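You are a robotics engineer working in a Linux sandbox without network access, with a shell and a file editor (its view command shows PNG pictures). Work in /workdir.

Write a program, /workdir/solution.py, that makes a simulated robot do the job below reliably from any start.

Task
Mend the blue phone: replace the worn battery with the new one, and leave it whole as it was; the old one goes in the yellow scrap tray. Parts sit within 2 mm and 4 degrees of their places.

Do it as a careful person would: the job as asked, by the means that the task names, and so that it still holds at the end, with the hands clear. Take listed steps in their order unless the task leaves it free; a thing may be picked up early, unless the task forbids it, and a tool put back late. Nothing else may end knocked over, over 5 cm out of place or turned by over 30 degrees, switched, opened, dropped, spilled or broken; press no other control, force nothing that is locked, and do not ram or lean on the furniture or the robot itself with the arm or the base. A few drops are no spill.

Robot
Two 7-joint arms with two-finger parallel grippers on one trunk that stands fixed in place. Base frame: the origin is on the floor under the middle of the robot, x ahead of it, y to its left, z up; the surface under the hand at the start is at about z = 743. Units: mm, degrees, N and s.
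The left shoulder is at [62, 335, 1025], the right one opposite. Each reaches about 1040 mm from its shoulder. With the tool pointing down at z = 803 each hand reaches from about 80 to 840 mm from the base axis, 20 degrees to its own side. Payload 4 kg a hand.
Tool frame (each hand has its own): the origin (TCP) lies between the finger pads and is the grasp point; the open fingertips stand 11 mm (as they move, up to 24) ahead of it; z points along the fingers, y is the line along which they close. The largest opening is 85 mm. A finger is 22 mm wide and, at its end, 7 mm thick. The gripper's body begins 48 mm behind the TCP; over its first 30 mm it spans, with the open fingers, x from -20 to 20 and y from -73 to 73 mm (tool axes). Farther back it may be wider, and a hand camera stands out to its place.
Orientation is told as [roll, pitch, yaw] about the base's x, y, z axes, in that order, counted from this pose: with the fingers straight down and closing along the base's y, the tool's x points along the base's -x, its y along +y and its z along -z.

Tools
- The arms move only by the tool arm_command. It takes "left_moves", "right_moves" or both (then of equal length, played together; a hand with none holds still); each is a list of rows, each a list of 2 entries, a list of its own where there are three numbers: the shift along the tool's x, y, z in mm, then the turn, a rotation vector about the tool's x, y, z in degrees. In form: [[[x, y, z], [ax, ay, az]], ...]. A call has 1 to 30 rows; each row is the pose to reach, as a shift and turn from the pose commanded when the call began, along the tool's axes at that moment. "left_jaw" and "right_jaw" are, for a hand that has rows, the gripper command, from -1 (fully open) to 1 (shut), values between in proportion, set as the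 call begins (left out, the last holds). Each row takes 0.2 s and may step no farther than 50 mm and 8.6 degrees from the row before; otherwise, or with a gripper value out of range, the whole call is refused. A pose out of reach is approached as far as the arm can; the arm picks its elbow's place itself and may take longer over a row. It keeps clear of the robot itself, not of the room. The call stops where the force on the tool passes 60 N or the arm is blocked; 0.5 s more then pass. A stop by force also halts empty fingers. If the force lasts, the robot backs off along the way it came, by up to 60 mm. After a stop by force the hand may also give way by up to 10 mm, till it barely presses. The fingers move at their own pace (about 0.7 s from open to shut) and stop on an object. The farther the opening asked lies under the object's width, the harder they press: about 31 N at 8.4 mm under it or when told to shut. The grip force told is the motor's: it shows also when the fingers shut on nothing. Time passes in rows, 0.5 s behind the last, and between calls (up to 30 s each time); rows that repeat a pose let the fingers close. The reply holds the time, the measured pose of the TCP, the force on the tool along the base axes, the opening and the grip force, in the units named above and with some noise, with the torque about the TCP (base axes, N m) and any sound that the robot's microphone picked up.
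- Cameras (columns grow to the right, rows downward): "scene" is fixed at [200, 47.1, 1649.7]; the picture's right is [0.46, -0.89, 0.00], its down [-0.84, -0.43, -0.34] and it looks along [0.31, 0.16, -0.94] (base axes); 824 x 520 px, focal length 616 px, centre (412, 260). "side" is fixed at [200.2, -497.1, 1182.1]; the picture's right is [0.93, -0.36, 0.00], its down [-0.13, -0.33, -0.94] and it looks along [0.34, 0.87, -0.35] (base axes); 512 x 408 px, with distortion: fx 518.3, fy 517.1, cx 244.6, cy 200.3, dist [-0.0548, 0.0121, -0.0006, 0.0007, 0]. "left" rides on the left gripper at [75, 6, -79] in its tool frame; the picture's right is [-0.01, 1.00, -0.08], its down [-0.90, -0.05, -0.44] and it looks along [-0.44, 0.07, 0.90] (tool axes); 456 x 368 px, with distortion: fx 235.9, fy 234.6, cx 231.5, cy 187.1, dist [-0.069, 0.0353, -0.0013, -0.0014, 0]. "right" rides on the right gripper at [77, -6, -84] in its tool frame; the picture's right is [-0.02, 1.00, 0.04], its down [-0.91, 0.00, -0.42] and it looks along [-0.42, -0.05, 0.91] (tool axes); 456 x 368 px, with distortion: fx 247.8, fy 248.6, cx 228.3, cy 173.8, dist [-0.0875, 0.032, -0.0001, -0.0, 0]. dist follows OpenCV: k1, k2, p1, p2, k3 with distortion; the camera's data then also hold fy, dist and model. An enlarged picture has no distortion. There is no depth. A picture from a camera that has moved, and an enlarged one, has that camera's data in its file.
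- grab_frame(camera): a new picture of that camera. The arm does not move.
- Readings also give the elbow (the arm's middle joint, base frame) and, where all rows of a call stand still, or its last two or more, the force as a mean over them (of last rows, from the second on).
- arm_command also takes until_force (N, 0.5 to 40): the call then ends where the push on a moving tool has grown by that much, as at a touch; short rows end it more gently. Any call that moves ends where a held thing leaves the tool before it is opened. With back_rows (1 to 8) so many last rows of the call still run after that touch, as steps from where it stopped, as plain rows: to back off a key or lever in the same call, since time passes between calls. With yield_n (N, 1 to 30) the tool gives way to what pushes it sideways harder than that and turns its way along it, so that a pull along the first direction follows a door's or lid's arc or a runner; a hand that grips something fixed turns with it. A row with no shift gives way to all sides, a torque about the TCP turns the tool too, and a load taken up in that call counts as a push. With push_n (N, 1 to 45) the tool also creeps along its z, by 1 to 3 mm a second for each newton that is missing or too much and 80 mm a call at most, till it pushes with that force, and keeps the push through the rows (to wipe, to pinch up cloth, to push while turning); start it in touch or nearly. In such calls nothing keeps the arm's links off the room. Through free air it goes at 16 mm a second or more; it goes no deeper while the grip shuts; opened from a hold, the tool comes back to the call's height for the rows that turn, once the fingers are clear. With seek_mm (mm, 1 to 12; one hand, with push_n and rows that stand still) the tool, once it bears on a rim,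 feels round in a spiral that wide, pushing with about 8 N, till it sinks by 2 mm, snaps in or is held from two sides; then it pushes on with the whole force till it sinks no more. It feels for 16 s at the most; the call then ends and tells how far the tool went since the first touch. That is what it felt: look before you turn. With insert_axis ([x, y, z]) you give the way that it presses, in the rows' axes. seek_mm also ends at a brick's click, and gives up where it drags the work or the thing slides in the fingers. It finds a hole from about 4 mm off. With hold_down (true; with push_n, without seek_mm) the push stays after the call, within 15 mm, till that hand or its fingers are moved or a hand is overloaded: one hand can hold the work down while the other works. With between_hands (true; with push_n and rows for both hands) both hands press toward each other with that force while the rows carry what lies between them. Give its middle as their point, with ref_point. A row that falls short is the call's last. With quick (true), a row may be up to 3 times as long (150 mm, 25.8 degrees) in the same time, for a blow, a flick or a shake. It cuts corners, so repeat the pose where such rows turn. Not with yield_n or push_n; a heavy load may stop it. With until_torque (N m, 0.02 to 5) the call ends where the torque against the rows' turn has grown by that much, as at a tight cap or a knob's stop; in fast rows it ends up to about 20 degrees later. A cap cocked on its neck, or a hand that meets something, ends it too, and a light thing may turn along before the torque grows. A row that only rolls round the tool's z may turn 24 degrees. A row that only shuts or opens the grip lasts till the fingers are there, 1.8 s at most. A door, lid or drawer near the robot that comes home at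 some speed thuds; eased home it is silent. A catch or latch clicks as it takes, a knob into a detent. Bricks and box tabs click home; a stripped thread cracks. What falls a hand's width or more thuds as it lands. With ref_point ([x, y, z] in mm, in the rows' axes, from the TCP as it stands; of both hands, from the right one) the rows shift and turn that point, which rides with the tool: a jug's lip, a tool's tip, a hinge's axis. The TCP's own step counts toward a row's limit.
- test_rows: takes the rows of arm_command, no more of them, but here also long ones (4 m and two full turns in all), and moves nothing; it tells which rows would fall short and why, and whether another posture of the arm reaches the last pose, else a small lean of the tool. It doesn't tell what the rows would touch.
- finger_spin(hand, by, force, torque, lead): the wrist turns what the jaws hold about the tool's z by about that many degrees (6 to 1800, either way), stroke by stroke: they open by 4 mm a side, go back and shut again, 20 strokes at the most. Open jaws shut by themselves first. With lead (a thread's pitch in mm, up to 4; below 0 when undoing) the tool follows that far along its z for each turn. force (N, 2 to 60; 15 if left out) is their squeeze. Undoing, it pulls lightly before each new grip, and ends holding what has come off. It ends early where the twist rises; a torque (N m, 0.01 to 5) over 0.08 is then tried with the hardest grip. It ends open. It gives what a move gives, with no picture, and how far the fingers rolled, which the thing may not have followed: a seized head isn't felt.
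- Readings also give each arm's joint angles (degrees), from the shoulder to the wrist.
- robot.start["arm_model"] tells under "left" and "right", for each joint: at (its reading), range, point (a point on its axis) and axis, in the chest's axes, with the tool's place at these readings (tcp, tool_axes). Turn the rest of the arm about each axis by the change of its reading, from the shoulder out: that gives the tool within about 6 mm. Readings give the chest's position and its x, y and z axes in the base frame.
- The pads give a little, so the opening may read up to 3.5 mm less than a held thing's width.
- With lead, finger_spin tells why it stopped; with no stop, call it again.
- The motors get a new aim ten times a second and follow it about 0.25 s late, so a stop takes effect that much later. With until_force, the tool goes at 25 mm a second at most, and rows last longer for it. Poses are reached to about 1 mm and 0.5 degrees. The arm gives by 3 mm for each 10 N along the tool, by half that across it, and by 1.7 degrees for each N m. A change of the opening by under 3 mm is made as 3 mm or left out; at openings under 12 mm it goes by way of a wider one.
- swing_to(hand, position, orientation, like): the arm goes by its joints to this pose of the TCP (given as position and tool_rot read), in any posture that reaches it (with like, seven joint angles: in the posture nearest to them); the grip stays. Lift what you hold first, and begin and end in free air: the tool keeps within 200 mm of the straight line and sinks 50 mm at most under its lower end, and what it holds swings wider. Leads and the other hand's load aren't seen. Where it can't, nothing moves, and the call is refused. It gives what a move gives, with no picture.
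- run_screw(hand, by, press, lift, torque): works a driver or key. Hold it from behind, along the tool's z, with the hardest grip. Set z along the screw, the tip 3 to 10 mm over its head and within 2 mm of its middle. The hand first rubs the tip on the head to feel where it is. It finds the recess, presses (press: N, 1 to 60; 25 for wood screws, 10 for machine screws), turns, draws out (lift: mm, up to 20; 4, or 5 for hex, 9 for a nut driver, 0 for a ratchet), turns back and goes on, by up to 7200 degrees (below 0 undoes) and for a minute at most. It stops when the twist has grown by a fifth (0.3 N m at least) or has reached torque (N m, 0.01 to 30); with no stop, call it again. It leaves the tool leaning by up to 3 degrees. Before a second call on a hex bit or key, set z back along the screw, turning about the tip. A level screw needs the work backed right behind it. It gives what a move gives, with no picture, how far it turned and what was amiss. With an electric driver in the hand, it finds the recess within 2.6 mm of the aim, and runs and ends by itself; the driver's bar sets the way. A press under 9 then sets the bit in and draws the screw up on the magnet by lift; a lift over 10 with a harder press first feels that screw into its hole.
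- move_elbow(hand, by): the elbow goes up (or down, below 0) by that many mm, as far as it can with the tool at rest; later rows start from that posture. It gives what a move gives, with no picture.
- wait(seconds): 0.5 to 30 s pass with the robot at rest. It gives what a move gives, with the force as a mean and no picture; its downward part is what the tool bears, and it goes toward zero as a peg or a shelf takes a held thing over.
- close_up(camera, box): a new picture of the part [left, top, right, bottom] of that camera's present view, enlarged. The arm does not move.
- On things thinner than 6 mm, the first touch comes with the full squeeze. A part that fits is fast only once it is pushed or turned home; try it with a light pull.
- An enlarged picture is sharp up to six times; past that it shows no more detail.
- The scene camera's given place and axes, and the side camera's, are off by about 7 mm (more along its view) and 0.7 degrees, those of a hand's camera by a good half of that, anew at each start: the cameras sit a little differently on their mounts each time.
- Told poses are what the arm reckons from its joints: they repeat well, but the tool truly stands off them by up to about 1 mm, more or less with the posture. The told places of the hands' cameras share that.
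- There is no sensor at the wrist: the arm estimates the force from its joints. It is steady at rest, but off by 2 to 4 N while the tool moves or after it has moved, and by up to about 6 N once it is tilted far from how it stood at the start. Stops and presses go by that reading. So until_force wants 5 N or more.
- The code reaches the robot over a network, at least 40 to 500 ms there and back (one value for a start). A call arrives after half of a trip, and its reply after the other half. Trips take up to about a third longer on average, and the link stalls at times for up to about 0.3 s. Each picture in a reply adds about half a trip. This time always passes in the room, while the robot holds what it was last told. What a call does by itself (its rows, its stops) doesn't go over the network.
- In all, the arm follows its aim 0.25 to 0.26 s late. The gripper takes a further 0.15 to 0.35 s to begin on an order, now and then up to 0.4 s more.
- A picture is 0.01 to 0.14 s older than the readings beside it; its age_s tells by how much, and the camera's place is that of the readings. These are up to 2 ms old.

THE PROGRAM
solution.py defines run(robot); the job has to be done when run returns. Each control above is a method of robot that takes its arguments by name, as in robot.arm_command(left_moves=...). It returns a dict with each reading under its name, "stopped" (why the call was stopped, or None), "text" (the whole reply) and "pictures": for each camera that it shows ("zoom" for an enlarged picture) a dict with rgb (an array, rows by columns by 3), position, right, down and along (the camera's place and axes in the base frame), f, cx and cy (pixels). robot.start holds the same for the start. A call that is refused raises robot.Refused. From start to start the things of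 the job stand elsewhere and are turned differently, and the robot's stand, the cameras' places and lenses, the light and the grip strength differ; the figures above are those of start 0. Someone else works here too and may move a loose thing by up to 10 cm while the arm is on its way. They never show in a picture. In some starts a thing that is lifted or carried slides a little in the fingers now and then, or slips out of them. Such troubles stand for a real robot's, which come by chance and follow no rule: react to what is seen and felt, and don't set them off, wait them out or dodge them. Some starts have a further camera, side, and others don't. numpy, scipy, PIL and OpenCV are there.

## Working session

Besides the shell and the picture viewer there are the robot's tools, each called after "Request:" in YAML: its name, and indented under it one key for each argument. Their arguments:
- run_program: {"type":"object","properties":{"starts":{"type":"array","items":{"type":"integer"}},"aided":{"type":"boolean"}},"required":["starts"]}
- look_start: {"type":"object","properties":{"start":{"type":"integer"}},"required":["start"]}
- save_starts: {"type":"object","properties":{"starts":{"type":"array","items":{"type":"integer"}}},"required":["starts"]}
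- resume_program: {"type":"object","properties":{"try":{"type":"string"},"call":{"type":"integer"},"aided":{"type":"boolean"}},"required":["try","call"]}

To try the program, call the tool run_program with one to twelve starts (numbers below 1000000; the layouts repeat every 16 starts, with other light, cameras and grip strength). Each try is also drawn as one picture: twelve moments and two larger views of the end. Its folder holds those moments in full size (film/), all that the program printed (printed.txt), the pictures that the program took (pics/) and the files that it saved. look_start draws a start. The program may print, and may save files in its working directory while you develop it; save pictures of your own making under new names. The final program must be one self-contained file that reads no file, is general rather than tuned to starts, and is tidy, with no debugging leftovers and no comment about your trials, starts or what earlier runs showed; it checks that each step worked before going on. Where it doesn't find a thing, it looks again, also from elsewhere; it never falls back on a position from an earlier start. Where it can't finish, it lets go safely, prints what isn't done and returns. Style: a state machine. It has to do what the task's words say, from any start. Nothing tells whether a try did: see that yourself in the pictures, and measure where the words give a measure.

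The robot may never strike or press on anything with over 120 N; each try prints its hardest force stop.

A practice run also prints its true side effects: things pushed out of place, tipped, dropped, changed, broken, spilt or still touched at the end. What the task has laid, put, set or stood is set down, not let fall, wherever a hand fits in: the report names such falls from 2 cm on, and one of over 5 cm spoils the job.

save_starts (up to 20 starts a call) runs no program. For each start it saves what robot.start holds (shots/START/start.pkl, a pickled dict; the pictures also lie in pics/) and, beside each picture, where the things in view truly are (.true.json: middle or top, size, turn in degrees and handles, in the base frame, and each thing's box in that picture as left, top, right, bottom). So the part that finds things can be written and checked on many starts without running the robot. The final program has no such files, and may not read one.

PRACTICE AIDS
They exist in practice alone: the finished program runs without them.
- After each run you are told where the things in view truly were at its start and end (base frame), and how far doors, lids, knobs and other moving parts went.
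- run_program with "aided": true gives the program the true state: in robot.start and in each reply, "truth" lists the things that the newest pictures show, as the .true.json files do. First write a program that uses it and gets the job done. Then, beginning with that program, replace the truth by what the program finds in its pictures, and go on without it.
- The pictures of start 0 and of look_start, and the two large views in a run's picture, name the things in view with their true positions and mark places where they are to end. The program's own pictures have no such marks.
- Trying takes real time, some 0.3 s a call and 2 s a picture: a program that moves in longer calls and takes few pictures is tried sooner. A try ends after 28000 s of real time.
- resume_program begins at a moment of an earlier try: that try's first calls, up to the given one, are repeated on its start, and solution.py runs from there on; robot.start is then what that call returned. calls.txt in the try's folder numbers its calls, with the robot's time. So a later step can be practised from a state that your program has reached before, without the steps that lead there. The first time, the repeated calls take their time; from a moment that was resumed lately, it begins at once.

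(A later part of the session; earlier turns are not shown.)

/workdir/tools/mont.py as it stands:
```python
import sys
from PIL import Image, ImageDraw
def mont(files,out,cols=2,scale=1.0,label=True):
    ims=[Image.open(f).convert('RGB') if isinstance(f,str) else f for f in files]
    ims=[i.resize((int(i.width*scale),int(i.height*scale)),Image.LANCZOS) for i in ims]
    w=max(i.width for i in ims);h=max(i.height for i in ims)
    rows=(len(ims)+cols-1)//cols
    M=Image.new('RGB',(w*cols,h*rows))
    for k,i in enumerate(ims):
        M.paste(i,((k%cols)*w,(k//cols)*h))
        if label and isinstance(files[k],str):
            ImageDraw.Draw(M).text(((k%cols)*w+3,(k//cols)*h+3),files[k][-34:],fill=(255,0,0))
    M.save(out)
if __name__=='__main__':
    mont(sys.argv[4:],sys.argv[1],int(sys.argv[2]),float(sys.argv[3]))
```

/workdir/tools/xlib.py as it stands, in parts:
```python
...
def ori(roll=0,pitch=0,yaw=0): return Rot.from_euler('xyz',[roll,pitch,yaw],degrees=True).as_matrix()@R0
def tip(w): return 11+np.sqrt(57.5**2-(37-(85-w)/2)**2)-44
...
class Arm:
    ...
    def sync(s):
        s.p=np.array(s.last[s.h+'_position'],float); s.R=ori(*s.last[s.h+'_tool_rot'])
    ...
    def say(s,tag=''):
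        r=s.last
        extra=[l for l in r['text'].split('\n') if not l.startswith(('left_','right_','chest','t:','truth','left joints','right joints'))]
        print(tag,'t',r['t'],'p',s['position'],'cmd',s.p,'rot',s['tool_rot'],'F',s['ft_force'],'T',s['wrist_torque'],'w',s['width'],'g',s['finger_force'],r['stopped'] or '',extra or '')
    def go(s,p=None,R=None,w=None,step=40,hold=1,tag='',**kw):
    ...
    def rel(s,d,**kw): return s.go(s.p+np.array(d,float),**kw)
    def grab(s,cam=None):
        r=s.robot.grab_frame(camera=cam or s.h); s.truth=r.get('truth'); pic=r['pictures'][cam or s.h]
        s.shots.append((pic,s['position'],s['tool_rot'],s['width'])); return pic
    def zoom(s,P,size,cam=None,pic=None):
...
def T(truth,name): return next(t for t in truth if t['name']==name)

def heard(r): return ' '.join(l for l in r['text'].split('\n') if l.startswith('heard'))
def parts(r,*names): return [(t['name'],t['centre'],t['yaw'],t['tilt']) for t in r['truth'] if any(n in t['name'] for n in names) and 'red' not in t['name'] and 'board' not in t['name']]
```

Request:
run_program:
  starts: [0,5]
  aided: true

```text
start 0: the program ran to its end; ended at 9 s after 6 calls; force stops 0; side effects: bs frame is still touched; bs cover is still touched; picture: runs/013_start0/film.png
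truly, at the start (base frame, mm): new battery middle [437.0, 132.0, 758.0], turned 69.0 degrees; phone chassis middle [539.0, 270.0, 772.0], turned -80.0 degrees; blue back cover middle [539.0, 270.0, 775.0], turned -80.0 degrees; scrap top [616.0, 161.0, 747.0], turned -86.0 degrees; blue parts board middle [556.0, 450.0, 746.0], turned -113.0 degrees; small battery board middle [427.0, 98.0, 750.0], turned -116.0 degrees; blue cleaning caddy middle [546.0, -221.0, 765.0], turned -76.0 degrees; white keymat middle [452.0, 712.0, 759.0], turned -56.0 degrees; yellow scrap tray middle [616.0, 161.0, 756.0], turned -86.0 degrees; clear screen lens middle [506.0, 748.0, 757.0], turned -56.0 degrees; silver arrow pad middle [407.0, 771.0, 759.0], turned -56.0 degrees
truly, at the end (base frame, mm): new battery middle [437.0, 132.0, 758.0], turned 69.0 degrees; phone chassis middle [539.0, 270.0, 772.0], turned -80.0 degrees; blue back cover middle [539.0, 269.0, 777.0], turned -80.0 degrees; scrap top [616.0, 161.0, 747.0], turned -86.0 degrees; yellow scrap tray middle [616.0, 161.0, 756.0], turned -86.0 degrees; blue parts board middle [556.0, 450.0, 746.0], turned -113.0 degrees; small battery board middle [427.0, 98.0, 750.0], turned -116.0 degrees; leaflet middle [792.0, 199.0, 866.0], turned -82.0 degrees; blue cleaning caddy middle [546.0, -221.0, 765.0], turned -76.0 degrees
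6 [0. 0. 0.] [5.8 0.1 9.8] [ 0.01 -2.24  1.4 ] [-0.24  0.09 -0.05] 60.5 31.1  0.0 0.0
7 [ 0.1 -0.8  0.7] [6.5 0.  9.9] [ 0.65 -2.04  1.7 ] [-0.38  0.06 -0.17] 59.8 30.5 heard: pop 0.0 2.0
[('phone chassis', [539.0, 270.0, 772.0], -80.0, 0), ('blue back cover', [539.0, 269.0, 777.0], -80.0, 0)]

start 5: the program ran to its end; ended at 10 s after 6 calls; force stops 0; side effects: bs frame is still touched; bs cover is still touched; picture: runs/013_start5/film.png
truly, at the start (base frame, mm): new battery middle [617.0, 18.0, 749.0], turned -94.0 degrees; phone chassis middle [558.0, 120.0, 762.0], turned -91.0 degrees; blue back cover middle [558.0, 120.0, 766.0], turned -91.0 degrees; scrap top [463.0, -33.0, 737.0], turned -82.0 degrees; blue parts board middle [488.0, 311.0, 736.0], turned -112.0 degrees; yellow scrap tray middle [463.0, -33.0, 745.0], turned -82.0 degrees; small display middle [541.0, 546.0, 748.0], turned -121.0 degrees; small battery board middle [612.0, -12.0, 740.0], turned -103.0 degrees; blue cleaning caddy middle [516.0, -371.0, 752.0], turned -78.0 degrees; clear screen lens middle [487.0, 579.0, 748.0], turned -121.0 degrees; white keymat middle [432.0, 612.0, 749.0], turned -121.0 degrees; red front cover middle [551.0, 631.0, 744.0], turned -121.0 degrees; leaflet middle [815.0, 104.0, 860.0], turned -96.0 degrees; wide parts board middle [526.0, 644.0, 739.0], turned -121.0 degrees; silver arrow pad middle [469.0, 680.0, 749.0], turned -121.0 degrees; green main board middle [589.0, 694.0, 747.0], turned -121.0 degrees
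truly, at the end (base frame, mm): new battery middle [617.0, 18.0, 749.0], turned -94.0 degrees; phone chassis middle [558.0, 120.0, 762.0], turned -91.0 degrees; blue back cover middle [558.0, 119.0, 767.0], turned -91.0 degrees; scrap top [463.0, -33.0, 737.0], turned -82.0 degrees; small battery board middle [612.0, -12.0, 740.0], turned -103.0 degrees; yellow scrap tray middle [463.0, -33.0, 745.0], turned -82.0 degrees; blue parts board middle [488.0, 311.0, 736.0], turned -112.0 degrees; leaflet middle [815.0, 104.0, 860.0], turned -96.0 degrees; blue cleaning caddy middle [516.0, -371.0, 752.0], turned -78.0 degrees; small display middle [541.0, 546.0, 748.0], turned -121.0 degrees
6 [0. 0. 0.] [ 5.9  0.2 -1.1] [-3.06 -2.25  1.4 ] [ 0.14 -0.19 -0.1 ] 60.4 44.0  0.0 0.0
7 [ 0.5 -0.8  1. ] [ 6.9  0.2 -1. ] [-1.04 -3.52  3.2 ] [0.3  0.03 0.04] 60.4 43.9 heard: pop, pop 0.0 1.0
[('phone chassis', [558.0, 120.0, 762.0], -91.0, 0), ('blue back cover', [558.0, 119.0, 767.0], -91.0, 1)]
```

```bash
cd /workdir; 
cat > x.py <<'EOF'
def run(robot):
    L=Arm(robot,'left')
    c=T(robot.start['truth'],'blue back cover'); P=np.array(c['centre']); yaw=c['yaw']+90
    ch=T(robot.start['truth'],'phone chassis'); z0=ch['centre'][2]
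    B=T(robot.start['truth'],'blue parts board'); b=np.array(B['centre'])
    top=c['foot_top_z'][1]; W=c['size'][0]; s=c['size'][1]/125
    Z=Rot.from_euler('z',yaw,degrees=True).as_matrix()
    def pose(a,depth,W,d=(0,0,0)):
        R=ori(a,0,yaw); return np.array([P[0],P[1],top-depth])+Z@np.array(d,float)-R[:,2]*tip(W),R
    def log(t,r):
        print(t,L['position'],L['tool_rot'],Z.T@L['ft_force'],Z.T@L['wrist_torque'],L['width'],L['finger_force'],heard(r))
    def peel(depth,W):
        L.go(*pose(6,depth,W,(0,0,30)),w=W+14,hold=4)
        L.go(*pose(6,depth,W),step=10)
        r=L.go(w=40,hold=5); log('grip',r)
        for a in range(7,14):
            if heard(r): break
            r=L.go(*pose(a,depth,W),hold=2); log(a,r)
        log('open',L.go(w=W+14,hold=3))
    def take(depth,W,dy,h):
        L.go(*pose(0,depth,W),step=10)
        log('grip',L.go(w=40,hold=5))
        log('lift',L.go(*pose(0,depth,W,(0,0,3)),step=1,hold=2))
        r=L.go(*pose(0,depth,W,(0,0,50)),step=5); log('lift',r); print(parts(r,'chassis','cover','frame','cable','worn'))
        L.go([b[0],b[1]+dy,L.p[2]])
        L.go([b[0],b[1]+dy,B['foot_top_z'][1]+h-depth+tip(W)],step=10)
        L.go(w=W+10,hold=3); L.rel([0,0,70])
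    peel(11*s,W); take(5,W,45,9)
    peel(9.3*s,W-2); take(6.5,W-4,-35,11.3)
    R=ori(yaw=yaw)
    L.go(P+Z@[0,0,45],R,w=85)
    pic=L.grab(); L.zoom(P,130,pic=pic)
    print([t for t in L.truth if abs(t['centre' if 'centre' in t else 'top'][1]-P[1])<30])
    for d in ([-45,0,0],[35,0,0]): L.zoom(P+Z@d,62,pic=pic)
    L.go(P+Z@[60,0,50],R,w=85)
    pic=L.grab(); L.zoom(P-Z@[10,0,0],135,pic=pic)
    for d in ([-35,0,0],[25,0,0]): L.zoom(P+Z@d,62,pic=pic)
    L.go(P+Z@[60,70,30],R)
    pic=L.grab()
    for d in ([-42,8,0],[-8,8,0],[30,8,0]): L.zoom(P+Z@d,45,pic=pic)
    L.go(P+Z@[0,0,45],R)
EOF
cat tools/xlib.py x.py > solution.py
```

```text
(no output)
```

Request:
run_program:
  starts: [5]
  aided: true

```text
start 5: the program ran to its end; ended at 62 s after 42 calls; force stops 0; side effects: none; picture: runs/014_start5/film.png
truly, at the start (base frame, mm): new battery middle [617.0, 18.0, 749.0], turned -94.0 degrees; phone chassis middle [558.0, 120.0, 762.0], turned -91.0 degrees; blue back cover middle [558.0, 120.0, 766.0], turned -91.0 degrees; scrap top [463.0, -33.0, 737.0], turned -82.0 degrees; blue parts board middle [488.0, 311.0, 736.0], turned -112.0 degrees; yellow scrap tray middle [463.0, -33.0, 745.0], turned -82.0 degrees; small display middle [541.0, 546.0, 748.0], turned -121.0 degrees; small battery board middle [612.0, -12.0, 740.0], turned -103.0 degrees; blue cleaning caddy middle [516.0, -371.0, 752.0], turned -78.0 degrees; clear screen lens middle [487.0, 579.0, 748.0], turned -121.0 degrees; white keymat middle [432.0, 612.0, 749.0], turned -121.0 degrees; red front cover middle [551.0, 631.0, 744.0], turned -121.0 degrees; leaflet middle [815.0, 104.0, 860.0], turned -96.0 degrees; wide parts board middle [526.0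, 644.0, 739.0], turned -121.0 degrees; silver arrow pad middle [469.0, 680.0, 749.0], turned -121.0 degrees; green main board middle [589.0, 694.0, 747.0], turned -121.0 degrees
truly, at the end (base frame, mm): new battery middle [617.0, 18.0, 749.0], turned -94.0 degrees; phone chassis middle [487.0, 277.0, 744.0], turned -91.0 degrees; black inner frame middle [487.0, 276.0, 746.0], turned -91.0 degrees; blue back cover middle [487.0, 356.0, 744.0], turned -91.0 degrees; scrap top [463.0, -33.0, 737.0], turned -82.0 degrees; small battery board middle [612.0, -12.0, 740.0], turned -103.0 degrees; yellow scrap tray middle [463.0, -33.0, 745.0], turned -82.0 degrees; blue parts board middle [488.0, 311.0, 736.0], turned -112.0 degrees; leaflet middle [815.0, 104.0, 860.0], turned -96.0 degrees; blue cleaning caddy middle [516.0, -371.0, 752.0], turned -78.0 degrees; small display middle [541.0, 546.0, 748.0], turned -121.0 degrees
grip [557.1 118.4 778.2] [ 6.  -0.1 -1. ] [ 0.57 -3.99  1.8 ] [ 0.33 -0.05  0.07] 60.4 44.4 
7 [557.1 117.2 779.3] [ 7.2 -0.1 -1. ] [-1.46 -2.33  4.2 ] [ 0.26  0.05 -0.04] 60.4 43.8 heard: pop, pop
open [557.1 117.2 779.4] [ 7.2 -0.1 -0.9] [-0.78 -1.01  0.3 ] [ 0.19 -0.21 -0.07] 74.8 0.0 heard: snap
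grip [557.6 119.9 784.7] [-0.2  0.2 -1.1] [ 0.13 -1.6   0.9 ] [ 0.16 -0.09  0.  ] 59.6 44.0 
lift [557.5 119.9 787. ] [-0.2  0.2 -1.1] [ 0.33 -1.89 -0.2 ] [ 0.28 -0.09 -0.04] 59.6 44.0 
lift [557.9 120.9 835. ] [-0.2  0.2 -1.1] [ 0.79  0.61 -1.8 ] [-0.14  0.18 -0.09] 59.6 43.8 
[('phone chassis', [558.0, 120.0, 762.0], -91.0, 0), ('blue back cover', [558.0, 121.0, 818.0], -91.0, 0)]
grip [557.1 116.6 780.6] [ 5.8  0.  -1. ] [ 1.5  -5.57  2.1 ] [ 0.42  0.06 -0.01] 57.6 43.3 
7 [557.3 116.6 780.9] [ 6.7  0.  -1. ] [ 0.77 -3.89  0.7 ] [ 0.09  0.   -0.12] 57.2 43.6 heard: pop, pop
open [557.9 117.9 779.6] [ 7.1  0.3 -1. ] [-0.27 -1.8  -0.2 ] [ 0.25 -0.15 -0.17] 72.0 0.1 heard: snap, snap
grip [558.  119.1 783.9] [-0.3  0.1 -1.1] [ 1.98 -4.67  0.7 ] [ 0.23  0.03 -0.06] 55.2 43.7 
lift [558.  119.1 783.9] [-0.3  0.1 -1.1] [ 3.59 -5.14 -4.9 ] [ 0.21 -0.05 -0.07] 55.2 43.4 
lift [557.8 120.3 833.7] [-0.2  0.1 -1.1] [ 0.23 -1.7  -1.9 ] [ 0.29 -0.11 -0.01] 55.2 43.5 heard: pop
[('phone chassis', [558.0, 121.0, 812.0], -91.0, 0), ('blue back cover', [487.0, 356.0, 744.0], -91.0, 0)]
[{'name': 'leaflet', 'centre': [815.0, 104.0, 860.0], 'size': [402.0, 184.0, 254.0], 'yaw': -96.0, 'tilt': 0, 'foot_top_z': [733.0, 987.0]}]
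```

```bash
cd /workdir; cat > tools/ph.py <<'EOF'
class Ph:
    def __init__(s,robot):
        s.L=Arm(robot,'left'); tr=robot.start['truth']
        s.ch=T(tr,'phone chassis'); s.P=np.array(s.ch['centre']); s.yaw=s.ch['yaw']+90
        s.s=s.ch['size'][1]/125; s.W=59.4*s.s; s.z0=s.P[2]-4.7*s.s; s.top=s.z0+12.6*s.s
        s.Z=Rot.from_euler('z',s.yaw,degrees=True).as_matrix()
        s.B=T(tr,'blue parts board')
    def pose(s,a,h,W,d=(0,0,0),pitch=0):
        R=ori(a,pitch,s.yaw); return np.array([s.P[0],s.P[1],s.z0+h])+s.Z@np.array(d,float)-R[:,2]*tip(W),R
    def log(s,t,r):
        L=s.L
        print(t,s.Z.T@(L['position']-[s.P[0],s.P[1],s.z0]),L['tool_rot'][:2],s.Z.T@L['ft_force'],s.Z.T@L['wrist_torque'],L['width'],round(float(L['finger_force'])),heard(r),'STOP' if r['stopped'] else '',[(p[0].split()[-1][:3],round(p[1][2]-s.z0,1).item()) for p in parts(r,'chassis','cover','frame','cable','worn')])
        return r
EOF
cat > x.py <<'EOF'
def run(robot):
    H=Ph(robot); L=H.L; W=H.W; pose,log=H.pose,H.log
    L.go(*pose(6,1.5,W,(0,0,30)),w=W+14,hold=4)
    L.go(*pose(6,1.5,W),step=10)
    L.zoom(H.P+H.Z@[-25,-30,0],45,'side')
    log('grip',L.go(w=40,hold=5))
    for k in range(3): log('hold',L.go(hold=5))
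    L.zoom(H.P+H.Z@[-25,-30,0],45,'side')
    for a in (5,6,7,8,9,10,11,12): 
        log(a,L.go(*pose(a,1.5,W),hold=2))
        if a in (7,9,12): L.zoom(H.P+H.Z@[-25,-30,0],45,'side')
    log('open',L.go(w=W+14,hold=3))
    L.zoom(H.P+H.Z@[-25,-30,0],45,'side')
EOF
cat tools/xlib.py tools/ph.py x.py > solution.py
```

```text
(no output)
```

Request:
run_program:
  starts: [5]
  aided: true

```text
start 5: the program ran to its end; ended at 25 s after 21 calls; force stops 0; side effects: the hand isn't clear of bs cover; picture: runs/015_start5/film.png
truly, at the start (base frame, mm): new battery middle [617.0, 18.0, 749.0], turned -94.0 degrees; phone chassis middle [558.0, 120.0, 762.0], turned -91.0 degrees; blue back cover middle [558.0, 120.0, 766.0], turned -91.0 degrees; scrap top [463.0, -33.0, 737.0], turned -82.0 degrees; blue parts board middle [488.0, 311.0, 736.0], turned -112.0 degrees; yellow scrap tray middle [463.0, -33.0, 745.0], turned -82.0 degrees; small display middle [541.0, 546.0, 748.0], turned -121.0 degrees; small battery board middle [612.0, -12.0, 740.0], turned -103.0 degrees; blue cleaning caddy middle [516.0, -371.0, 752.0], turned -78.0 degrees; clear screen lens middle [487.0, 579.0, 748.0], turned -121.0 degrees; white keymat middle [432.0, 612.0, 749.0], turned -121.0 degrees; red front cover middle [551.0, 631.0, 744.0], turned -121.0 degrees; leaflet middle [815.0, 104.0, 860.0], turned -96.0 degrees; wide parts board middle [526.0, 644.0, 739.0], turned -121.0 degrees; silver arrow pad middle [469.0, 680.0, 749.0], turned -121.0 degrees; green main board middle [589.0, 694.0, 747.0], turned -121.0 degrees
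truly, at the end (base frame, mm): new battery middle [617.0, 18.0, 749.0], turned -94.0 degrees; phone chassis middle [558.0, 120.0, 762.0], turned -91.0 degrees; black inner frame middle [558.0, 119.0, 765.0], turned -91.0 degrees; blue back cover middle [558.0, 120.0, 767.0], turned -91.0 degrees; scrap top [463.0, -33.0, 737.0], turned -82.0 degrees; small battery board middle [612.0, -12.0, 740.0], turned -103.0 degrees; yellow scrap tray middle [463.0, -33.0, 745.0], turned -82.0 degrees; blue parts board middle [488.0, 311.0, 736.0], turned -112.0 degrees; leaflet middle [815.0, 104.0, 860.0], turned -96.0 degrees; blue cleaning caddy middle [516.0, -371.0, 752.0], turned -78.0 degrees; small display middle [541.0, 546.0, 748.0], turned -121.0 degrees
grip [-0.37 -1.71 21.14] [ 6.1 -0.1] [ 0.62 -1.39  1.3 ] [ 0.2  -0.06  0.06] 60.4 44   [('cha', 4.7), ('cov', 8.7)]
hold [-0.37 -1.71 21.14] [ 6.1 -0.1] [ 0.73 -1.49  1.4 ] [ 0.22 -0.06  0.06] 60.4 43   [('cha', 4.7), ('cov', 8.7)]
hold [-0.37 -1.71 21.14] [ 6.1 -0.1] [ 0.63 -1.49  1.5 ] [ 0.22 -0.05  0.06] 60.4 44   [('cha', 4.7), ('cov', 8.7)]
hold [-0.37 -1.71 21.14] [ 6.1 -0.1] [ 0.72 -1.39  1.3 ] [ 0.2  -0.05  0.06] 60.4 44   [('cha', 4.7), ('cov', 8.7)]
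5 [-0.37 -1.61 21.14] [ 5.8 -0.2] [ 1.38 -4.48 -0.6 ] [ 1.28 -0.12 -0.29] 60.4 44   [('cha', 4.7), ('cov', 8.7)]
6 [-0.37 -1.71 21.24] [ 5.9 -0.1] [ 0.92 -1.18  2.4 ] [ 0.08  0.05 -0.09] 60.4 44   [('cha', 4.7), ('cov', 8.7)]
7 [-0.35 -2.91 22.54] [ 6.9 -0.1] [ 0.32 -0.99  6.7 ] [ 0.2   0.16 -0.03] 60.4 44 heard: pop, pop  [('cha', 4.7), ('cov', 9.7)]
8 [-0.35 -3.11 22.94] [ 7.7 -0.1] [0.19 0.4  5.9 ] [-0.22  0.11  0.  ] 60.4 44 heard: snap  [('cha', 4.7), ('cov', 9.7)]
9 [-0.34 -3.41 23.34] [ 8.5 -0.1] [-0.4   0.19  5.9 ] [-0.15  0.04 -0.02] 60.4 44   [('cha', 4.7), ('cov', 10.7)]
10 [-0.34 -3.71 23.84] [ 9.5 -0.1] [-2.9   0.25  8.1 ] [-0.3  -0.15 -0.06] 60.4 44   [('cha', 4.7), ('cov', 10.7)]
11 [-0.33 -3.91 24.14] [10.4 -0.1] [-2.2  -0.04  8.4 ] [-0.27 -0.06 -0.02] 60.4 44   [('cha', 4.7), ('cov', 11.7)]
12 [-0.32 -4.41 24.54] [11.4  0. ] [-1.49 -0.33  7.6 ] [-0.28 -0.06 -0.06] 60.4 44   [('cha', 4.7), ('cov', 11.7)]
open [-0.32 -4.41 24.54] [11.3  0. ] [ 0.75 -2.99 -0.5 ] [ 0.39 -0.01 -0.1 ] 73.6 0   [('cha', 4.7), ('cov', 9.7)]
```

```bash
cd /workdir; d=$(ls -d runs/* | tail -1); echo $d; python3 tools/mont.py v/a.png 3 1 $(ls $d/pics/*zoom.png | tail -9)
```

```text
runs/015_start5
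```

View /workdir/v/a.png

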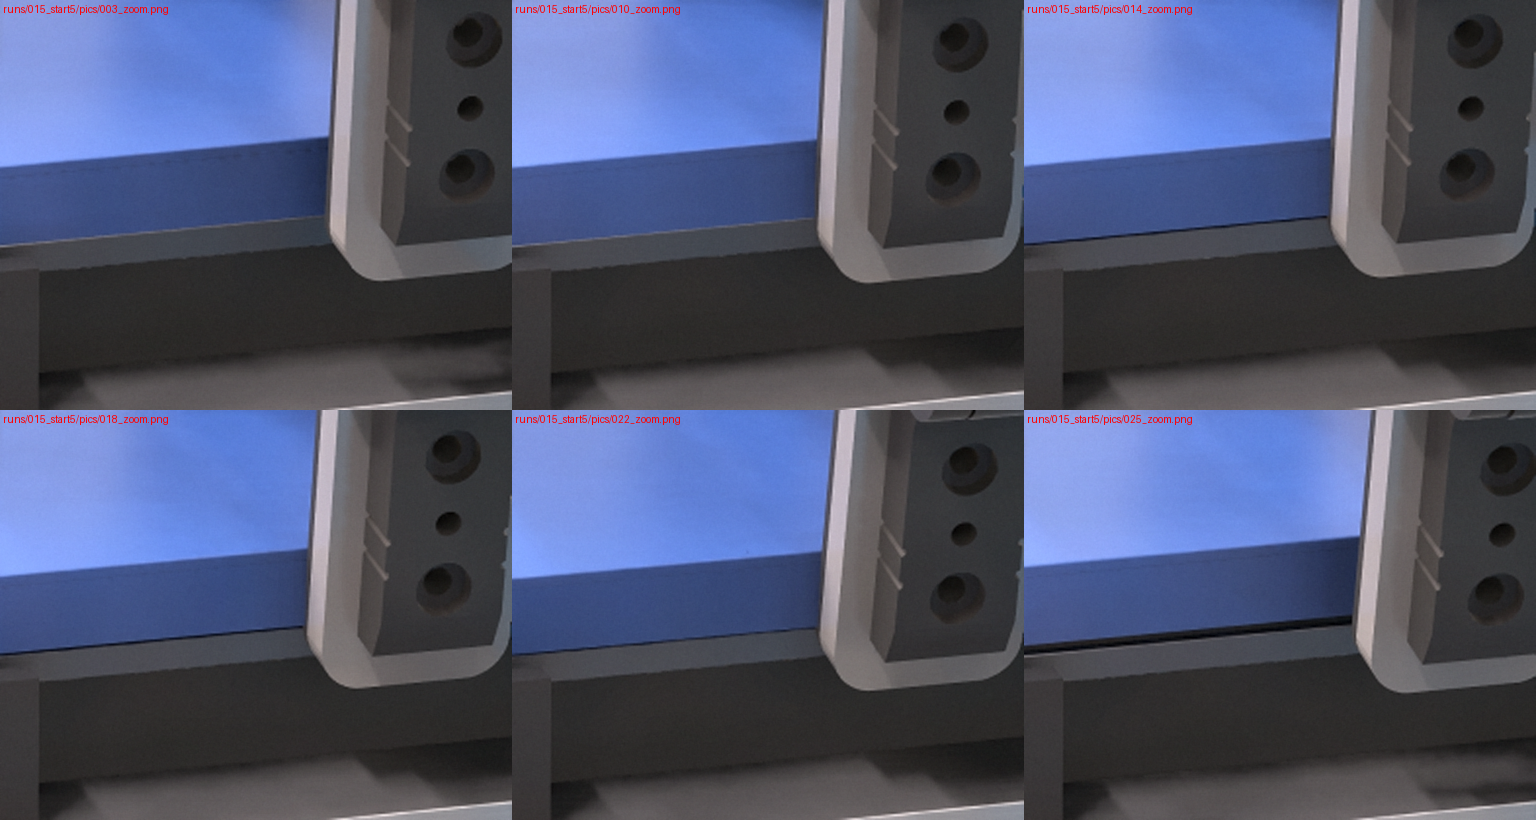

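```bash
cd /workdir; cat >> tools/ph.py <<'EOF'
    def about(s,p,R,piv,a,d=(0,0,0)):
        Q=Rot.from_rotvec(s.Z@np.array([a,0,0.]),degrees=True).as_matrix()
        return piv+Q@(p-piv)+s.Z@np.array(d,float),Q@R
    def pt(s,x,y,h): return np.array([s.P[0],s.P[1],s.z0+h])+s.Z@np.array([x,y,0.])
    def park(s,dy,hh,W):
        L=s.L; b=s.B['centre']
        L.go([b[0],b[1]+dy,L.p[2]])
        L.go([b[0],b[1]+dy,s.B['foot_top_z'][1]+hh+tip(W)],step=10)
        L.go(w=W+10,hold=3); L.rel([0,0,70])
    def cover_off(H):
        L=H.L; W=H.W; pose,log=H.pose,H.log
        L.go(*pose(6,1.5,W,(0,0,30)),w=W+14,hold=4)
        p,R=pose(6,1.5,W); L.go(p,R,step=10)
        log('grip',L.go(w=40,hold=5)); piv=H.pt(0,-W/2,0)
        for a in (1,2,3,4): log(a,L.go(*H.about(p,R,piv,a,(0,0,-1)),hold=2))
        log('open',L.go(w=W+14,hold=3))
        L.go(*pose(0,8,W),step=10)
        log('grip',L.go(w=40,hold=5))
        log('lift',L.go(*pose(0,8,W,(0,0,50)),step=5))
        H.park(45,4,W)
    def frame_off(H):
        L=H.L; W=H.W-4; pose,log=H.pose,H.log
        L.go(*pose(0,3.5,W,(0,0,30)),w=W+12,hold=4)
        L.go(*pose(0,6,W),step=10)
        log('grip',L.go(w=40,hold=5)); W=float(L['width']); off=H.Z.T@(L['position']-L.p)
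        log('ease',L.go(w=W+3,hold=3))
        log('down',L.go(*pose(0,0,W,(0,off[1],0)),step=1,until_force=5))
        log('grip',L.go(w=40,hold=5)); piv=H.pt(0,-W/2,3.5); p,R=L.p,L.R
        for a in (1,2,3,4): log(a,L.go(*H.about(p,R,piv,a),hold=2))
        log('lift',L.go(*H.about(p,R,piv,2,(0,0,3)),hold=2))
        log('lift',L.go(*pose(0,8,W,(0,0,50)),step=5))
        H.park(-35,0.5,W)
EOF
cat > x.py <<'EOF'
def run(robot):
    H=Ph(robot); L=H.L; P=H.P; Z=H.Z
    H.cover_off(); H.frame_off()
    R=ori(yaw=H.yaw)
    L.go(P+Z@[0,0,45],R,w=85)
    pic=L.grab(); L.zoom(P,130,pic=pic)
    print([t for t in L.truth if abs(t['centre' if 'centre' in t else 'top'][1]-P[1])<30])
    for d in ([-45,0,0],[35,0,0]): L.zoom(P+Z@d,62,pic=pic)
    L.go(P+Z@[60,0,50],R,w=85)
    pic=L.grab(); L.zoom(P-Z@[10,0,0],135,pic=pic)
    for d in ([-35,0,0],[25,0,0]): L.zoom(P+Z@d,62,pic=pic)
    L.go(P+Z@[60,70,30],R)
    pic=L.grab()
    for d in ([-42,8,0],[-8,8,0],[30,8,0]): L.zoom(P+Z@d,45,pic=pic)
    L.go(P+Z@[0,0,45],R)
EOF
cat tools/xlib.py tools/ph.py x.py > solution.py
```

```text
(no output)
```

Request:
run_program:
  starts: [5]
  aided: true

```text
start 5: the program ran to its end; ended at 64 s after 47 calls; force stops 0; side effects: none; picture: runs/016_start5/film.png
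truly, at the start (base frame, mm): new battery middle [617.0, 18.0, 749.0], turned -94.0 degrees; phone chassis middle [558.0, 120.0, 762.0], turned -91.0 degrees; blue back cover middle [558.0, 120.0, 766.0], turned -91.0 degrees; scrap top [463.0, -33.0, 737.0], turned -82.0 degrees; blue parts board middle [488.0, 311.0, 736.0], turned -112.0 degrees; yellow scrap tray middle [463.0, -33.0, 745.0], turned -82.0 degrees; small display middle [541.0, 546.0, 748.0], turned -121.0 degrees; small battery board middle [612.0, -12.0, 740.0], turned -103.0 degrees; blue cleaning caddy middle [516.0, -371.0, 752.0], turned -78.0 degrees; clear screen lens middle [487.0, 579.0, 748.0], turned -121.0 degrees; white keymat middle [432.0, 612.0, 749.0], turned -121.0 degrees; red front cover middle [551.0, 631.0, 744.0], turned -121.0 degrees; leaflet middle [815.0, 104.0, 860.0], turned -96.0 degrees; wide parts board middle [526.0, 644.0, 739.0], turned -121.0 degrees; silver arrow pad middle [469.0, 680.0, 749.0], turned -121.0 degrees; green main board middle [589.0, 694.0, 747.0], turned -121.0 degrees
truly, at the end (base frame, mm): new battery middle [617.0, 18.0, 749.0], turned -94.0 degrees; phone chassis middle [557.0, 120.0, 762.0], turned -91.0 degrees; amber flex link middle [547.0, 120.0, 765.0], turned -91.0 degrees; black inner frame middle [487.0, 275.0, 743.0], turned -91.0 degrees; blue back cover middle [488.0, 356.0, 744.0], turned -91.0 degrees; worn battery middle [547.0, 120.0, 764.0], turned -91.0 degrees; scrap top [463.0, -33.0, 737.0], turned -82.0 degrees; small battery board middle [612.0, -12.0, 740.0], turned -103.0 degrees; yellow scrap tray middle [463.0, -33.0, 745.0], turned -82.0 degrees; blue parts board middle [488.0, 311.0, 736.0], turned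 -112.0 degrees; leaflet middle [815.0, 104.0, 860.0], turned -96.0 degrees; blue cleaning caddy middle [516.0, -371.0, 752.0], turned -78.0 degrees; small display middle [541.0, 546.0, 748.0], turned -121.0 degrees
0.47 -1.71 21.14] [ 6.2 -0.1] [ 0.23 -1.6   4.3 ] [0.19 0.09 0.07] 60.8 44   [('cha', 4.7), ('cov', 8.7)]
2 [-0.25 -3.1  22.04] [8. 0.] [-1.68 -1.03  3.7 ] [ 0.27 -0.32 -0.04] 60.4 44 heard: pop  [('cha', 4.7), ('cov', 9.7)]
3 [-0.24 -3.3  22.34] [8.7 0. ] [-0.81  0.29  3.  ] [-0.07 -0.16 -0.05] 60.4 44   [('cha', 4.7), ('cov', 9.7)]
4 [-0.44 -3.31 22.74] [9.4 0. ] [-0.38 -0.91  2.2 ] [ 0.06 -0.02 -0.03] 60.4 44   [('cha', 4.7), ('cov', 9.7)]
open [-0.44 -3.31 22.64] [9.2 0. ] [ 0.42 -0.89  1.3 ] [ 0.14 -0.01 -0.03] 74.0 0   [('cha', 4.7), ('cov', 9.7)]
grip [-0.4  -0.11 27.84] [0.1 0. ] [ 0.54 -2.49  1.8 ] [0.25 0.1  0.01] 59.6 44   [('cha', 4.7), ('cov', 9.7)]
lift [-0.21  0.3  77.04] [0.1 0. ] [ 2.94 -2.15  0.2 ] [ 0.41  0.37 -0.08] 59.6 44   [('cha', 4.7), ('cov', 59.7)]
grip [-0.38 -0.91 26.14] [-0.1  0. ] [ 1.44 -2.18  3.8 ] [-0.07  0.18  0.01] 55.2 43   [('cha', 4.7), ('cov', -13.3)]
ease [-0.6  -0.01 26.04] [-0.1  0. ] [ 1.04 -2.38 -1.  ] [0.39 0.07 0.  ] 58.4 0   [('cha', 4.7), ('cov', -13.3)]
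down [-0.1   0.1  22.04] [0. 0.] [ 1.72 -1.07  1.1 ] [0.26 0.06 0.06] 59.2 2  STOP [('cha', 4.7), ('cov', -13.3)]
grip [ 0.   -0.1  24.44] [0.1 0.1] [-0.42  0.99  3.1 ] [ 0.13 -0.32 -0.03] 55.2 42 heard: pop  [('cha', 4.7), ('cov', -13.3)]
1 [-0.2  -0.2  24.54] [1.  0.1] [1.97 1.53 3.5 ] [-0.04  0.01 -0.07] 55.2 42   [('cha', 4.7), ('cov', -13.3)]
2 [-0.19 -0.4  24.94] [1.9 0.1] [0.6  0.11 3.8 ] [ 0.03 -0.06 -0.13] 55.2 42   [('cha', 4.7), ('cov', -13.3)]
3 [-0.18 -1.1  25.54] [2.9 0.1] [0.6  0.01 3.6 ] [ 0.05 -0.03 -0.05] 55.2 42   [('cha', 4.7), ('cov', -13.3)]
4 [-0.08 -1.4  25.94] [3.9 0. ] [1.   0.12 2.3 ] [-0.    0.08 -0.03] 55.2 42   [('cha', 4.7), ('cov', -13.3)]
lift [-0.39 -0.71 26.24] [ 1.8 -0.1] [ 1.13 -1.78  0.2 ] [ 0.31  0.12 -0.15] 55.2 42   [('cha', 4.7), ('cov', -13.3)]
lift [ 0.01 -0.7  78.64] [ 0.  -0.1] [ 1.33 -1.78  0.8 ] [0.32 0.11 0.02] 55.2 42   [('cha', 4.7), ('cov', -13.3)]
[{'name': 'phone chassis', 'centre': [557.0, 120.0, 762.0], 'size': [60.0, 126.0, 9.0], 'yaw': -91.0, 'tilt': 0, 'foot_top_z': [758.0, 767.0]}, {'name': 'amber flex link', 'centre': [547.0, 120.0, 765.0], 'size': [14.0, 90.0, 4.0], 'yaw': -91.0, 'tilt': 0, 'foot_top_z': [763.0, 767.0]}, {'name': 'worn battery', 'centre': [547.0, 120.0, 764.0], 'size': [41.0, 63.0, 5.0], 'yaw': -91.0, 'tilt': 0, 'foot_top_z': [761.0, 766.0]}, {'name': 'leaflet', 'centre': [815.0, 104.0, 860.0], 'size': [402.0, 184.0, 254.0], 'yaw': -96.0, 'tilt': 0, 'foot_top_z': [733.0, 987.0]}]
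```

```bash
cd /workdir; d=$(ls -d runs/* | tail -1); echo $d; tail -1 $d/calls.txt; python3 tools/mont.py v/a.png 3 1.2 $(ls $d/pics/*zoom.png | tail -9)
```

```text
runs/016_start5
47 64.2 s arm_command
```

View /workdir/v/a.png

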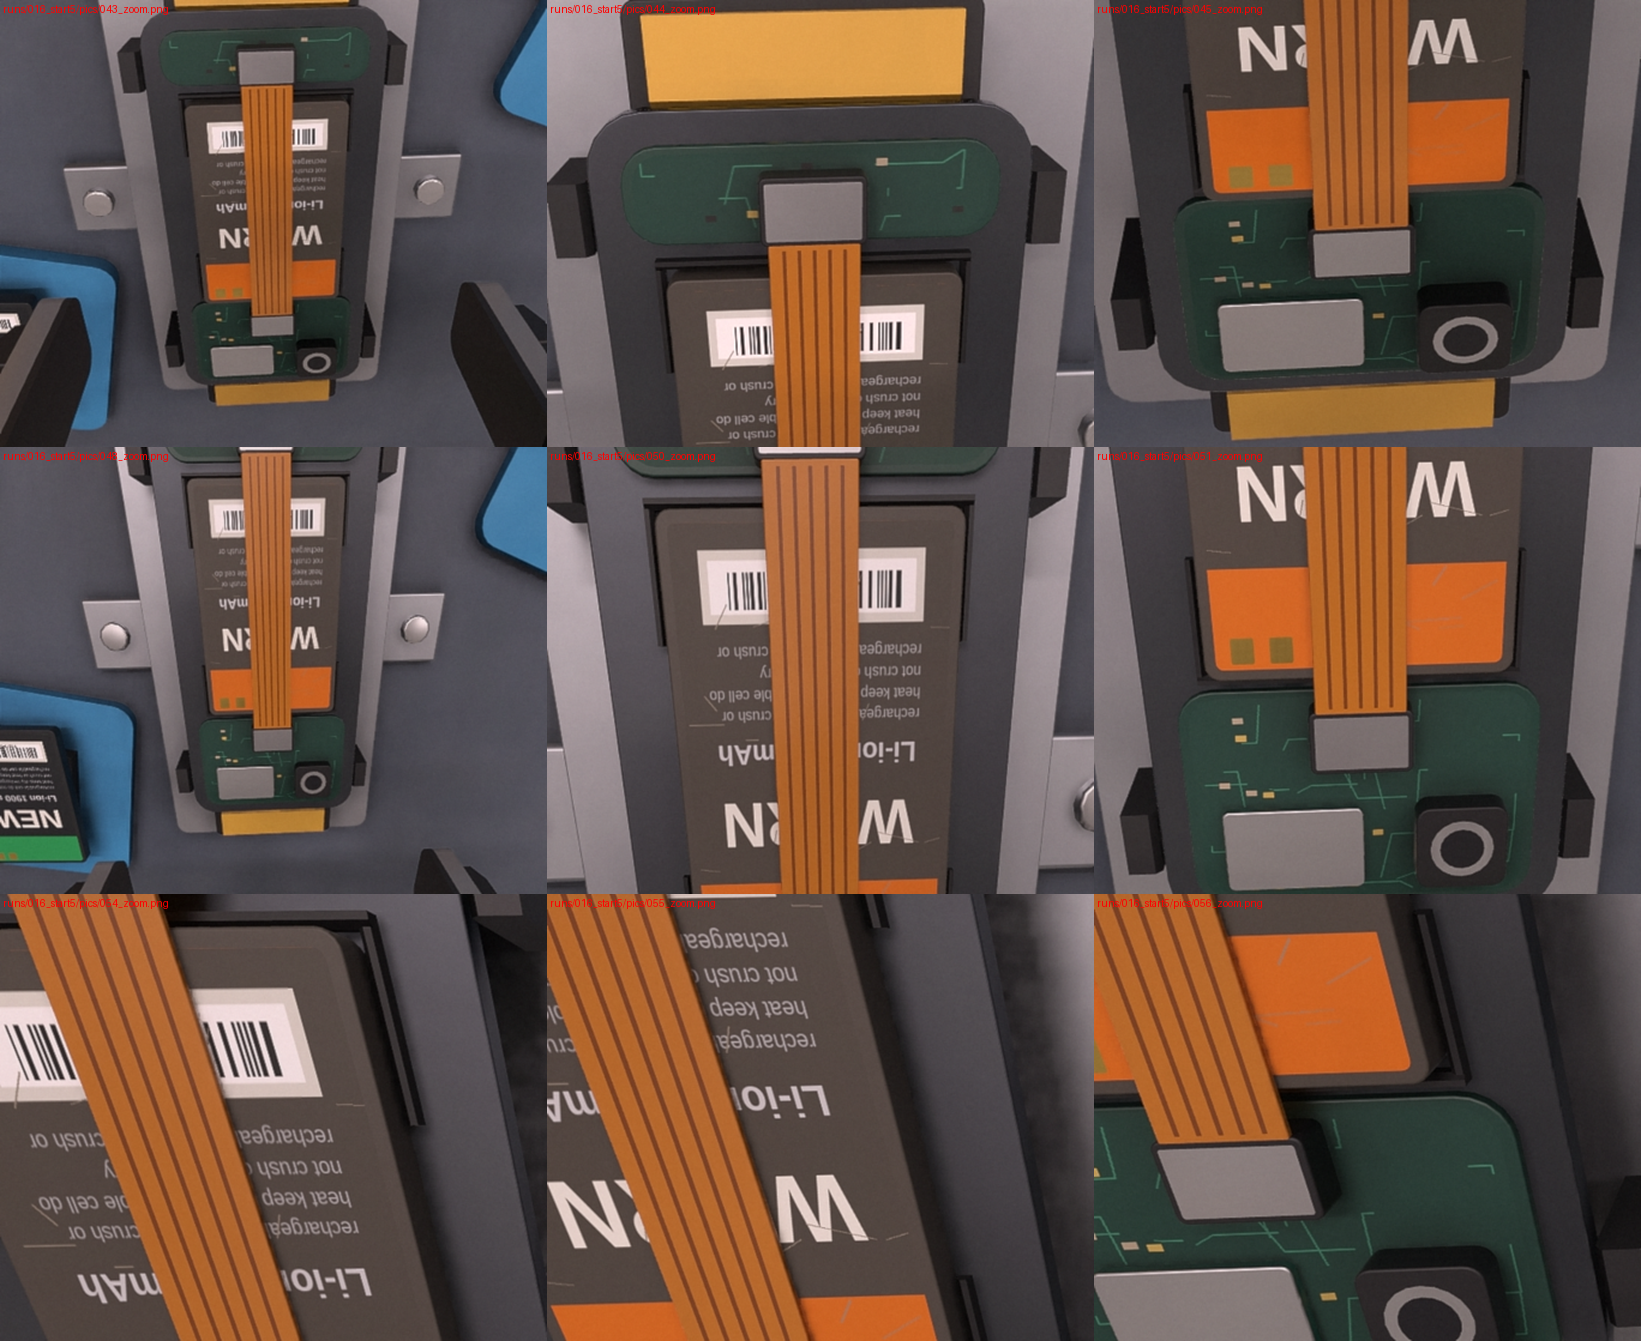

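```bash
cd /workdir; sed -i "s/'chassis','cover','frame','cable','worn')/'chassis','inner','link','worn','new')/" tools/ph.py; sed -i "s/'red' not in t\['name'\]/not t['name'].startswith('red')/" tools/xlib.py
python3 - <<'EOF'
s=open('tools/ph.py').read()
s=s.replace("def __init__(s,robot):\n        s.L=Arm(robot,'left'); tr=robot.start['truth']","def __init__(s,robot,flip=0):\n        s.L=Arm(robot,'left'); tr=robot.start['truth']; s.flip=flip")
s=s.replace("R=ori(a,pitch,s.yaw); return","R=ori(a,pitch,s.yaw)@Rot.from_euler('z',s.flip,degrees=True).as_matrix(); return")
s=s.replace("s.B=T(tr,'blue parts board')","s.B=next((t for t in tr if t['name']=='blue parts board'),None)")
open('tools/ph.py','w').write(s)
EOF
cat > x.py <<'EOF'
def run(robot):
    H=Ph(robot,180); L=H.L; P=H.P; Z=H.Z; pose,log=H.pose,H.log
    L.rel([0,0,60])
    print(L.last['text'])
    r=robot.test_rows(left_moves=[[[0,0,0],[0,0,90]],[[0,0,0],[0,0,170]]]); print(r)
    r=robot.test_rows(left_moves=[[[0,0,0],[0,0,-90]],[[-300,0,0],[0,0,-170]]]); print(r['text'])
    L.last=robot.swing_to(hand='left',position=L.p.tolist(),orientation=[0,0,H.yaw+180]); L.sync(); L.say('swung'); print(L['joint angles'])
    x=-50.5
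    L.go(*pose(0,30,14,(x,0,0)),w=24,hold=4)
    pic=L.grab(); L.zoom(H.pt(-10,0,9),110,pic=pic)
    L.go(*pose(0,9,14,(x,0,0)),step=10)
    log('down',L.go(*pose(0,0,14,(x,0,0)),step=1,until_force=5))
    log('grip',L.go(w=0,hold=5)); piv=H.pt(x,-14,5); p,R=L.p,L.R
    for a in (2,4,6,8):
        if heard(log(a,L.go(*H.about(p,R,piv,a),hold=2))): break
    log('lift',L.go(*H.about(p,R,piv,a/2,(0,0,3)),hold=2))
    log('lift',L.go(*pose(0,25,14,(x,0,0)),step=5))
    pic=L.grab(); L.zoom(H.pt(-10,0,25),110,pic=pic); L.zoom(H.pt(-10,0,15),90,'side')
    L.go(*pose(0,9,14,(x,0,0)),step=10)
    for h in (7,6,5,4,3,1,-1): log(h,L.go(*pose(0,h,14,(x,0,0)),hold=2))
    L.zoom(H.pt(-10,0,15),90,'side')
EOF
cat tools/xlib.py tools/ph.py x.py > solution.py
```

```text
(no output)
```

Request:
resume_program:
  try: "016_start5"
  call: 47
  aided: true

```text
start 5: the program ran to its end; ended at 99 s after 30 calls; force stops 0; side effects: bs flex is still touched; picture: runs/017_start5/film.png
truly, at the start (base frame, mm): new battery middle [617.0, 18.0, 749.0], turned -94.0 degrees; phone chassis middle [558.0, 120.0, 762.0], turned -91.0 degrees; blue back cover middle [558.0, 120.0, 766.0], turned -91.0 degrees; scrap top [463.0, -33.0, 737.0], turned -82.0 degrees; blue parts board middle [488.0, 311.0, 736.0], turned -112.0 degrees; yellow scrap tray middle [463.0, -33.0, 745.0], turned -82.0 degrees; small display middle [541.0, 546.0, 748.0], turned -121.0 degrees; small battery board middle [612.0, -12.0, 740.0], turned -103.0 degrees; blue cleaning caddy middle [516.0, -371.0, 752.0], turned -78.0 degrees; clear screen lens middle [487.0, 579.0, 748.0], turned -121.0 degrees; white keymat middle [432.0, 612.0, 749.0], turned -121.0 degrees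; red front cover middle [551.0, 631.0, 744.0], turned -121.0 degrees; leaflet middle [815.0, 104.0, 860.0], turned -96.0 degrees; wide parts board middle [526.0, 644.0, 739.0], turned -121.0 degrees; silver arrow pad middle [469.0, 680.0, 749.0], turned -121.0 degrees; green main board middle [589.0, 694.0, 747.0], turned -121.0 degrees
truly, at the end (base frame, mm): new battery middle [617.0, 18.0, 749.0], turned -94.0 degrees; phone chassis middle [557.0, 120.0, 762.0], turned -91.0 degrees; amber flex link middle [547.0, 120.0, 765.0], turned -91.0 degrees; black inner frame middle [487.0, 275.0, 743.0], turned -91.0 degrees; blue back cover middle [488.0, 356.0, 744.0], turned -91.0 degrees; worn battery middle [547.0, 120.0, 764.0], turned -91.0 degrees; scrap top [463.0, -33.0, 737.0], turned -82.0 degrees; yellow scrap tray middle [463.0, -33.0, 745.0], turned -82.0 degrees; small battery board middle [612.0, -12.0, 740.0], turned -103.0 degrees; blue parts board middle [488.0, 311.0, 736.0], turned -112.0 degrees; leaflet middle [815.0, 104.0, 860.0], turned -96.0 degrees; blue cleaning caddy middle [516.0, -371.0, 752.0], turned -78.0 degrees; small display middle [541.0, 546.0, 748.0], turned -121.0 degrees
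179. ] F [ 0.9 -0.6  1.2] T [ 0.04  0.02 -0.15] w 85.2 g 0.1  
[ 42.7  43.9  35.3  82.4 -26.5  62.2  -1.6]
down [-51.4   -0.4   33.04] [ 0.1 -0.1] [-0.46 -2.31  0.3 ] [ 0.39 -0.07 -0.04] 24.0 0  STOP [('bat', -8.3), ('cha', 4.7), ('lin', 7.7), ('fra', -14.3), ('bat', 6.7)]
grip [-51.5   -0.3   33.74] [0.1 0. ] [-1.3  -0.12  2.2 ] [ 0.09 -0.29 -0.02] 0.0 34   [('bat', -8.3), ('cha', 4.7), ('lin', 7.7), ('fra', -14.3), ('bat', 6.7)]
2 [-51.38  -1.8   33.94] [-1.6  0.1] [-0.79 -0.61  1.9 ] [ 0.04 -0.11 -0.11] 0.0 35  STOP [('bat', -8.3), ('cha', 4.7), ('lin', 7.7), ('fra', -14.3), ('bat', 6.7)]
4 [-51.37  -2.2   34.04] [-4.  -0.1] [ 1.74 -2.07  0.  ] [ 0.34  0.28 -0.12] 0.0 35   [('bat', -8.3), ('cha', 4.7), ('lin', 7.7), ('fra', -14.3), ('bat', 6.7)]
6 [-51.45  -3.4   34.54] [-6.  -0.1] [ 0.53 -1.89  1.9 ] [ 0.27  0.02 -0.13] 0.0 35   [('bat', -8.3), ('cha', 4.7), ('lin', 7.7), ('fra', -14.3), ('bat', 6.7)]
8 [-50.93  -4.59  35.34] [-7.8  0.1] [ 1.31 -0.78  0.4 ] [ 0.12  0.14 -0.09] 0.0 35   [('bat', -8.3), ('cha', 4.7), ('lin', 7.7), ('fra', -14.3), ('bat', 6.7)]
lift [-51.37  -2.3   37.04] [-4.  -0.1] [0.38 0.91 0.6 ] [-0.08 -0.   -0.09] 0.0 35   [('bat', -8.3), ('cha', 4.7), ('lin', 7.7), ('fra', -14.3), ('bat', 6.7)]
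lift [-50.1   -0.47  49.74] [-0.3 -0.1] [2.49 0.64 1.6 ] [-0.13  0.2  -0.13] 0.0 35   [('bat', -8.3), ('cha', 4.7), ('lin', 7.7), ('fra', -14.3), ('bat', 6.7)]
7 [-50.3   -0.48  33.74] [0.1 0.2] [0.3  0.01 4.3 ] [-0.    0.02 -0.05] 0.0 34   [('bat', -8.3), ('cha', 4.7), ('lin', 7.7), ('fra', -14.3), ('bat', 6.7)]
6 [-50.2   -0.48  33.64] [0.2 0.2] [0.09 0.3  6.3 ] [ 0.01  0.04 -0.04] 0.0 34   [('bat', -8.3), ('cha', 4.7), ('lin', 7.7), ('fra', -14.3), ('bat', 6.7)]
5 [-50.1   -0.47  33.54] [0.2 0.3] [-0.51  0.59  8.4 ] [ 0.02  0.03 -0.04] 0.0 34   [('bat', -8.3), ('cha', 4.7), ('lin', 7.7), ('fra', -14.3), ('bat', 6.7)]
4 [-50.1   -0.47  33.54] [0.2 0.3] [-1.32  0.88 10.3 ] [ 0.03  0.03 -0.03] 0.0 34   [('bat', -8.3), ('cha', 4.7), ('lin', 7.7), ('fra', -14.3), ('bat', 6.7)]
3 [-50.    -0.47  33.44] [0.2 0.3] [-1.92  1.17 12.4 ] [ 0.03  0.02 -0.04] 0.0 34   [('bat', -8.3), ('cha', 4.7), ('lin', 7.7), ('fra', -14.3), ('bat', 6.7)]
1 [-50.1   -0.27  33.24] [0.2 0.3] [-3.03  1.85 16.1 ] [ 0.03  0.03 -0.03] 0.0 34   [('bat', -8.3), ('cha', 4.7), ('lin', 7.7), ('fra', -14.3), ('bat', 6.7)]
-1 [-50.1   -0.27  33.24] [0.2 0.3] [-4.14  2.13 20.3 ] [ 0.05  0.08 -0.02] 0.0 34   [('bat', -8.3), ('cha', 4.7), ('lin', 7.7), ('fra', -14.3), ('bat', 6.7)]
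```

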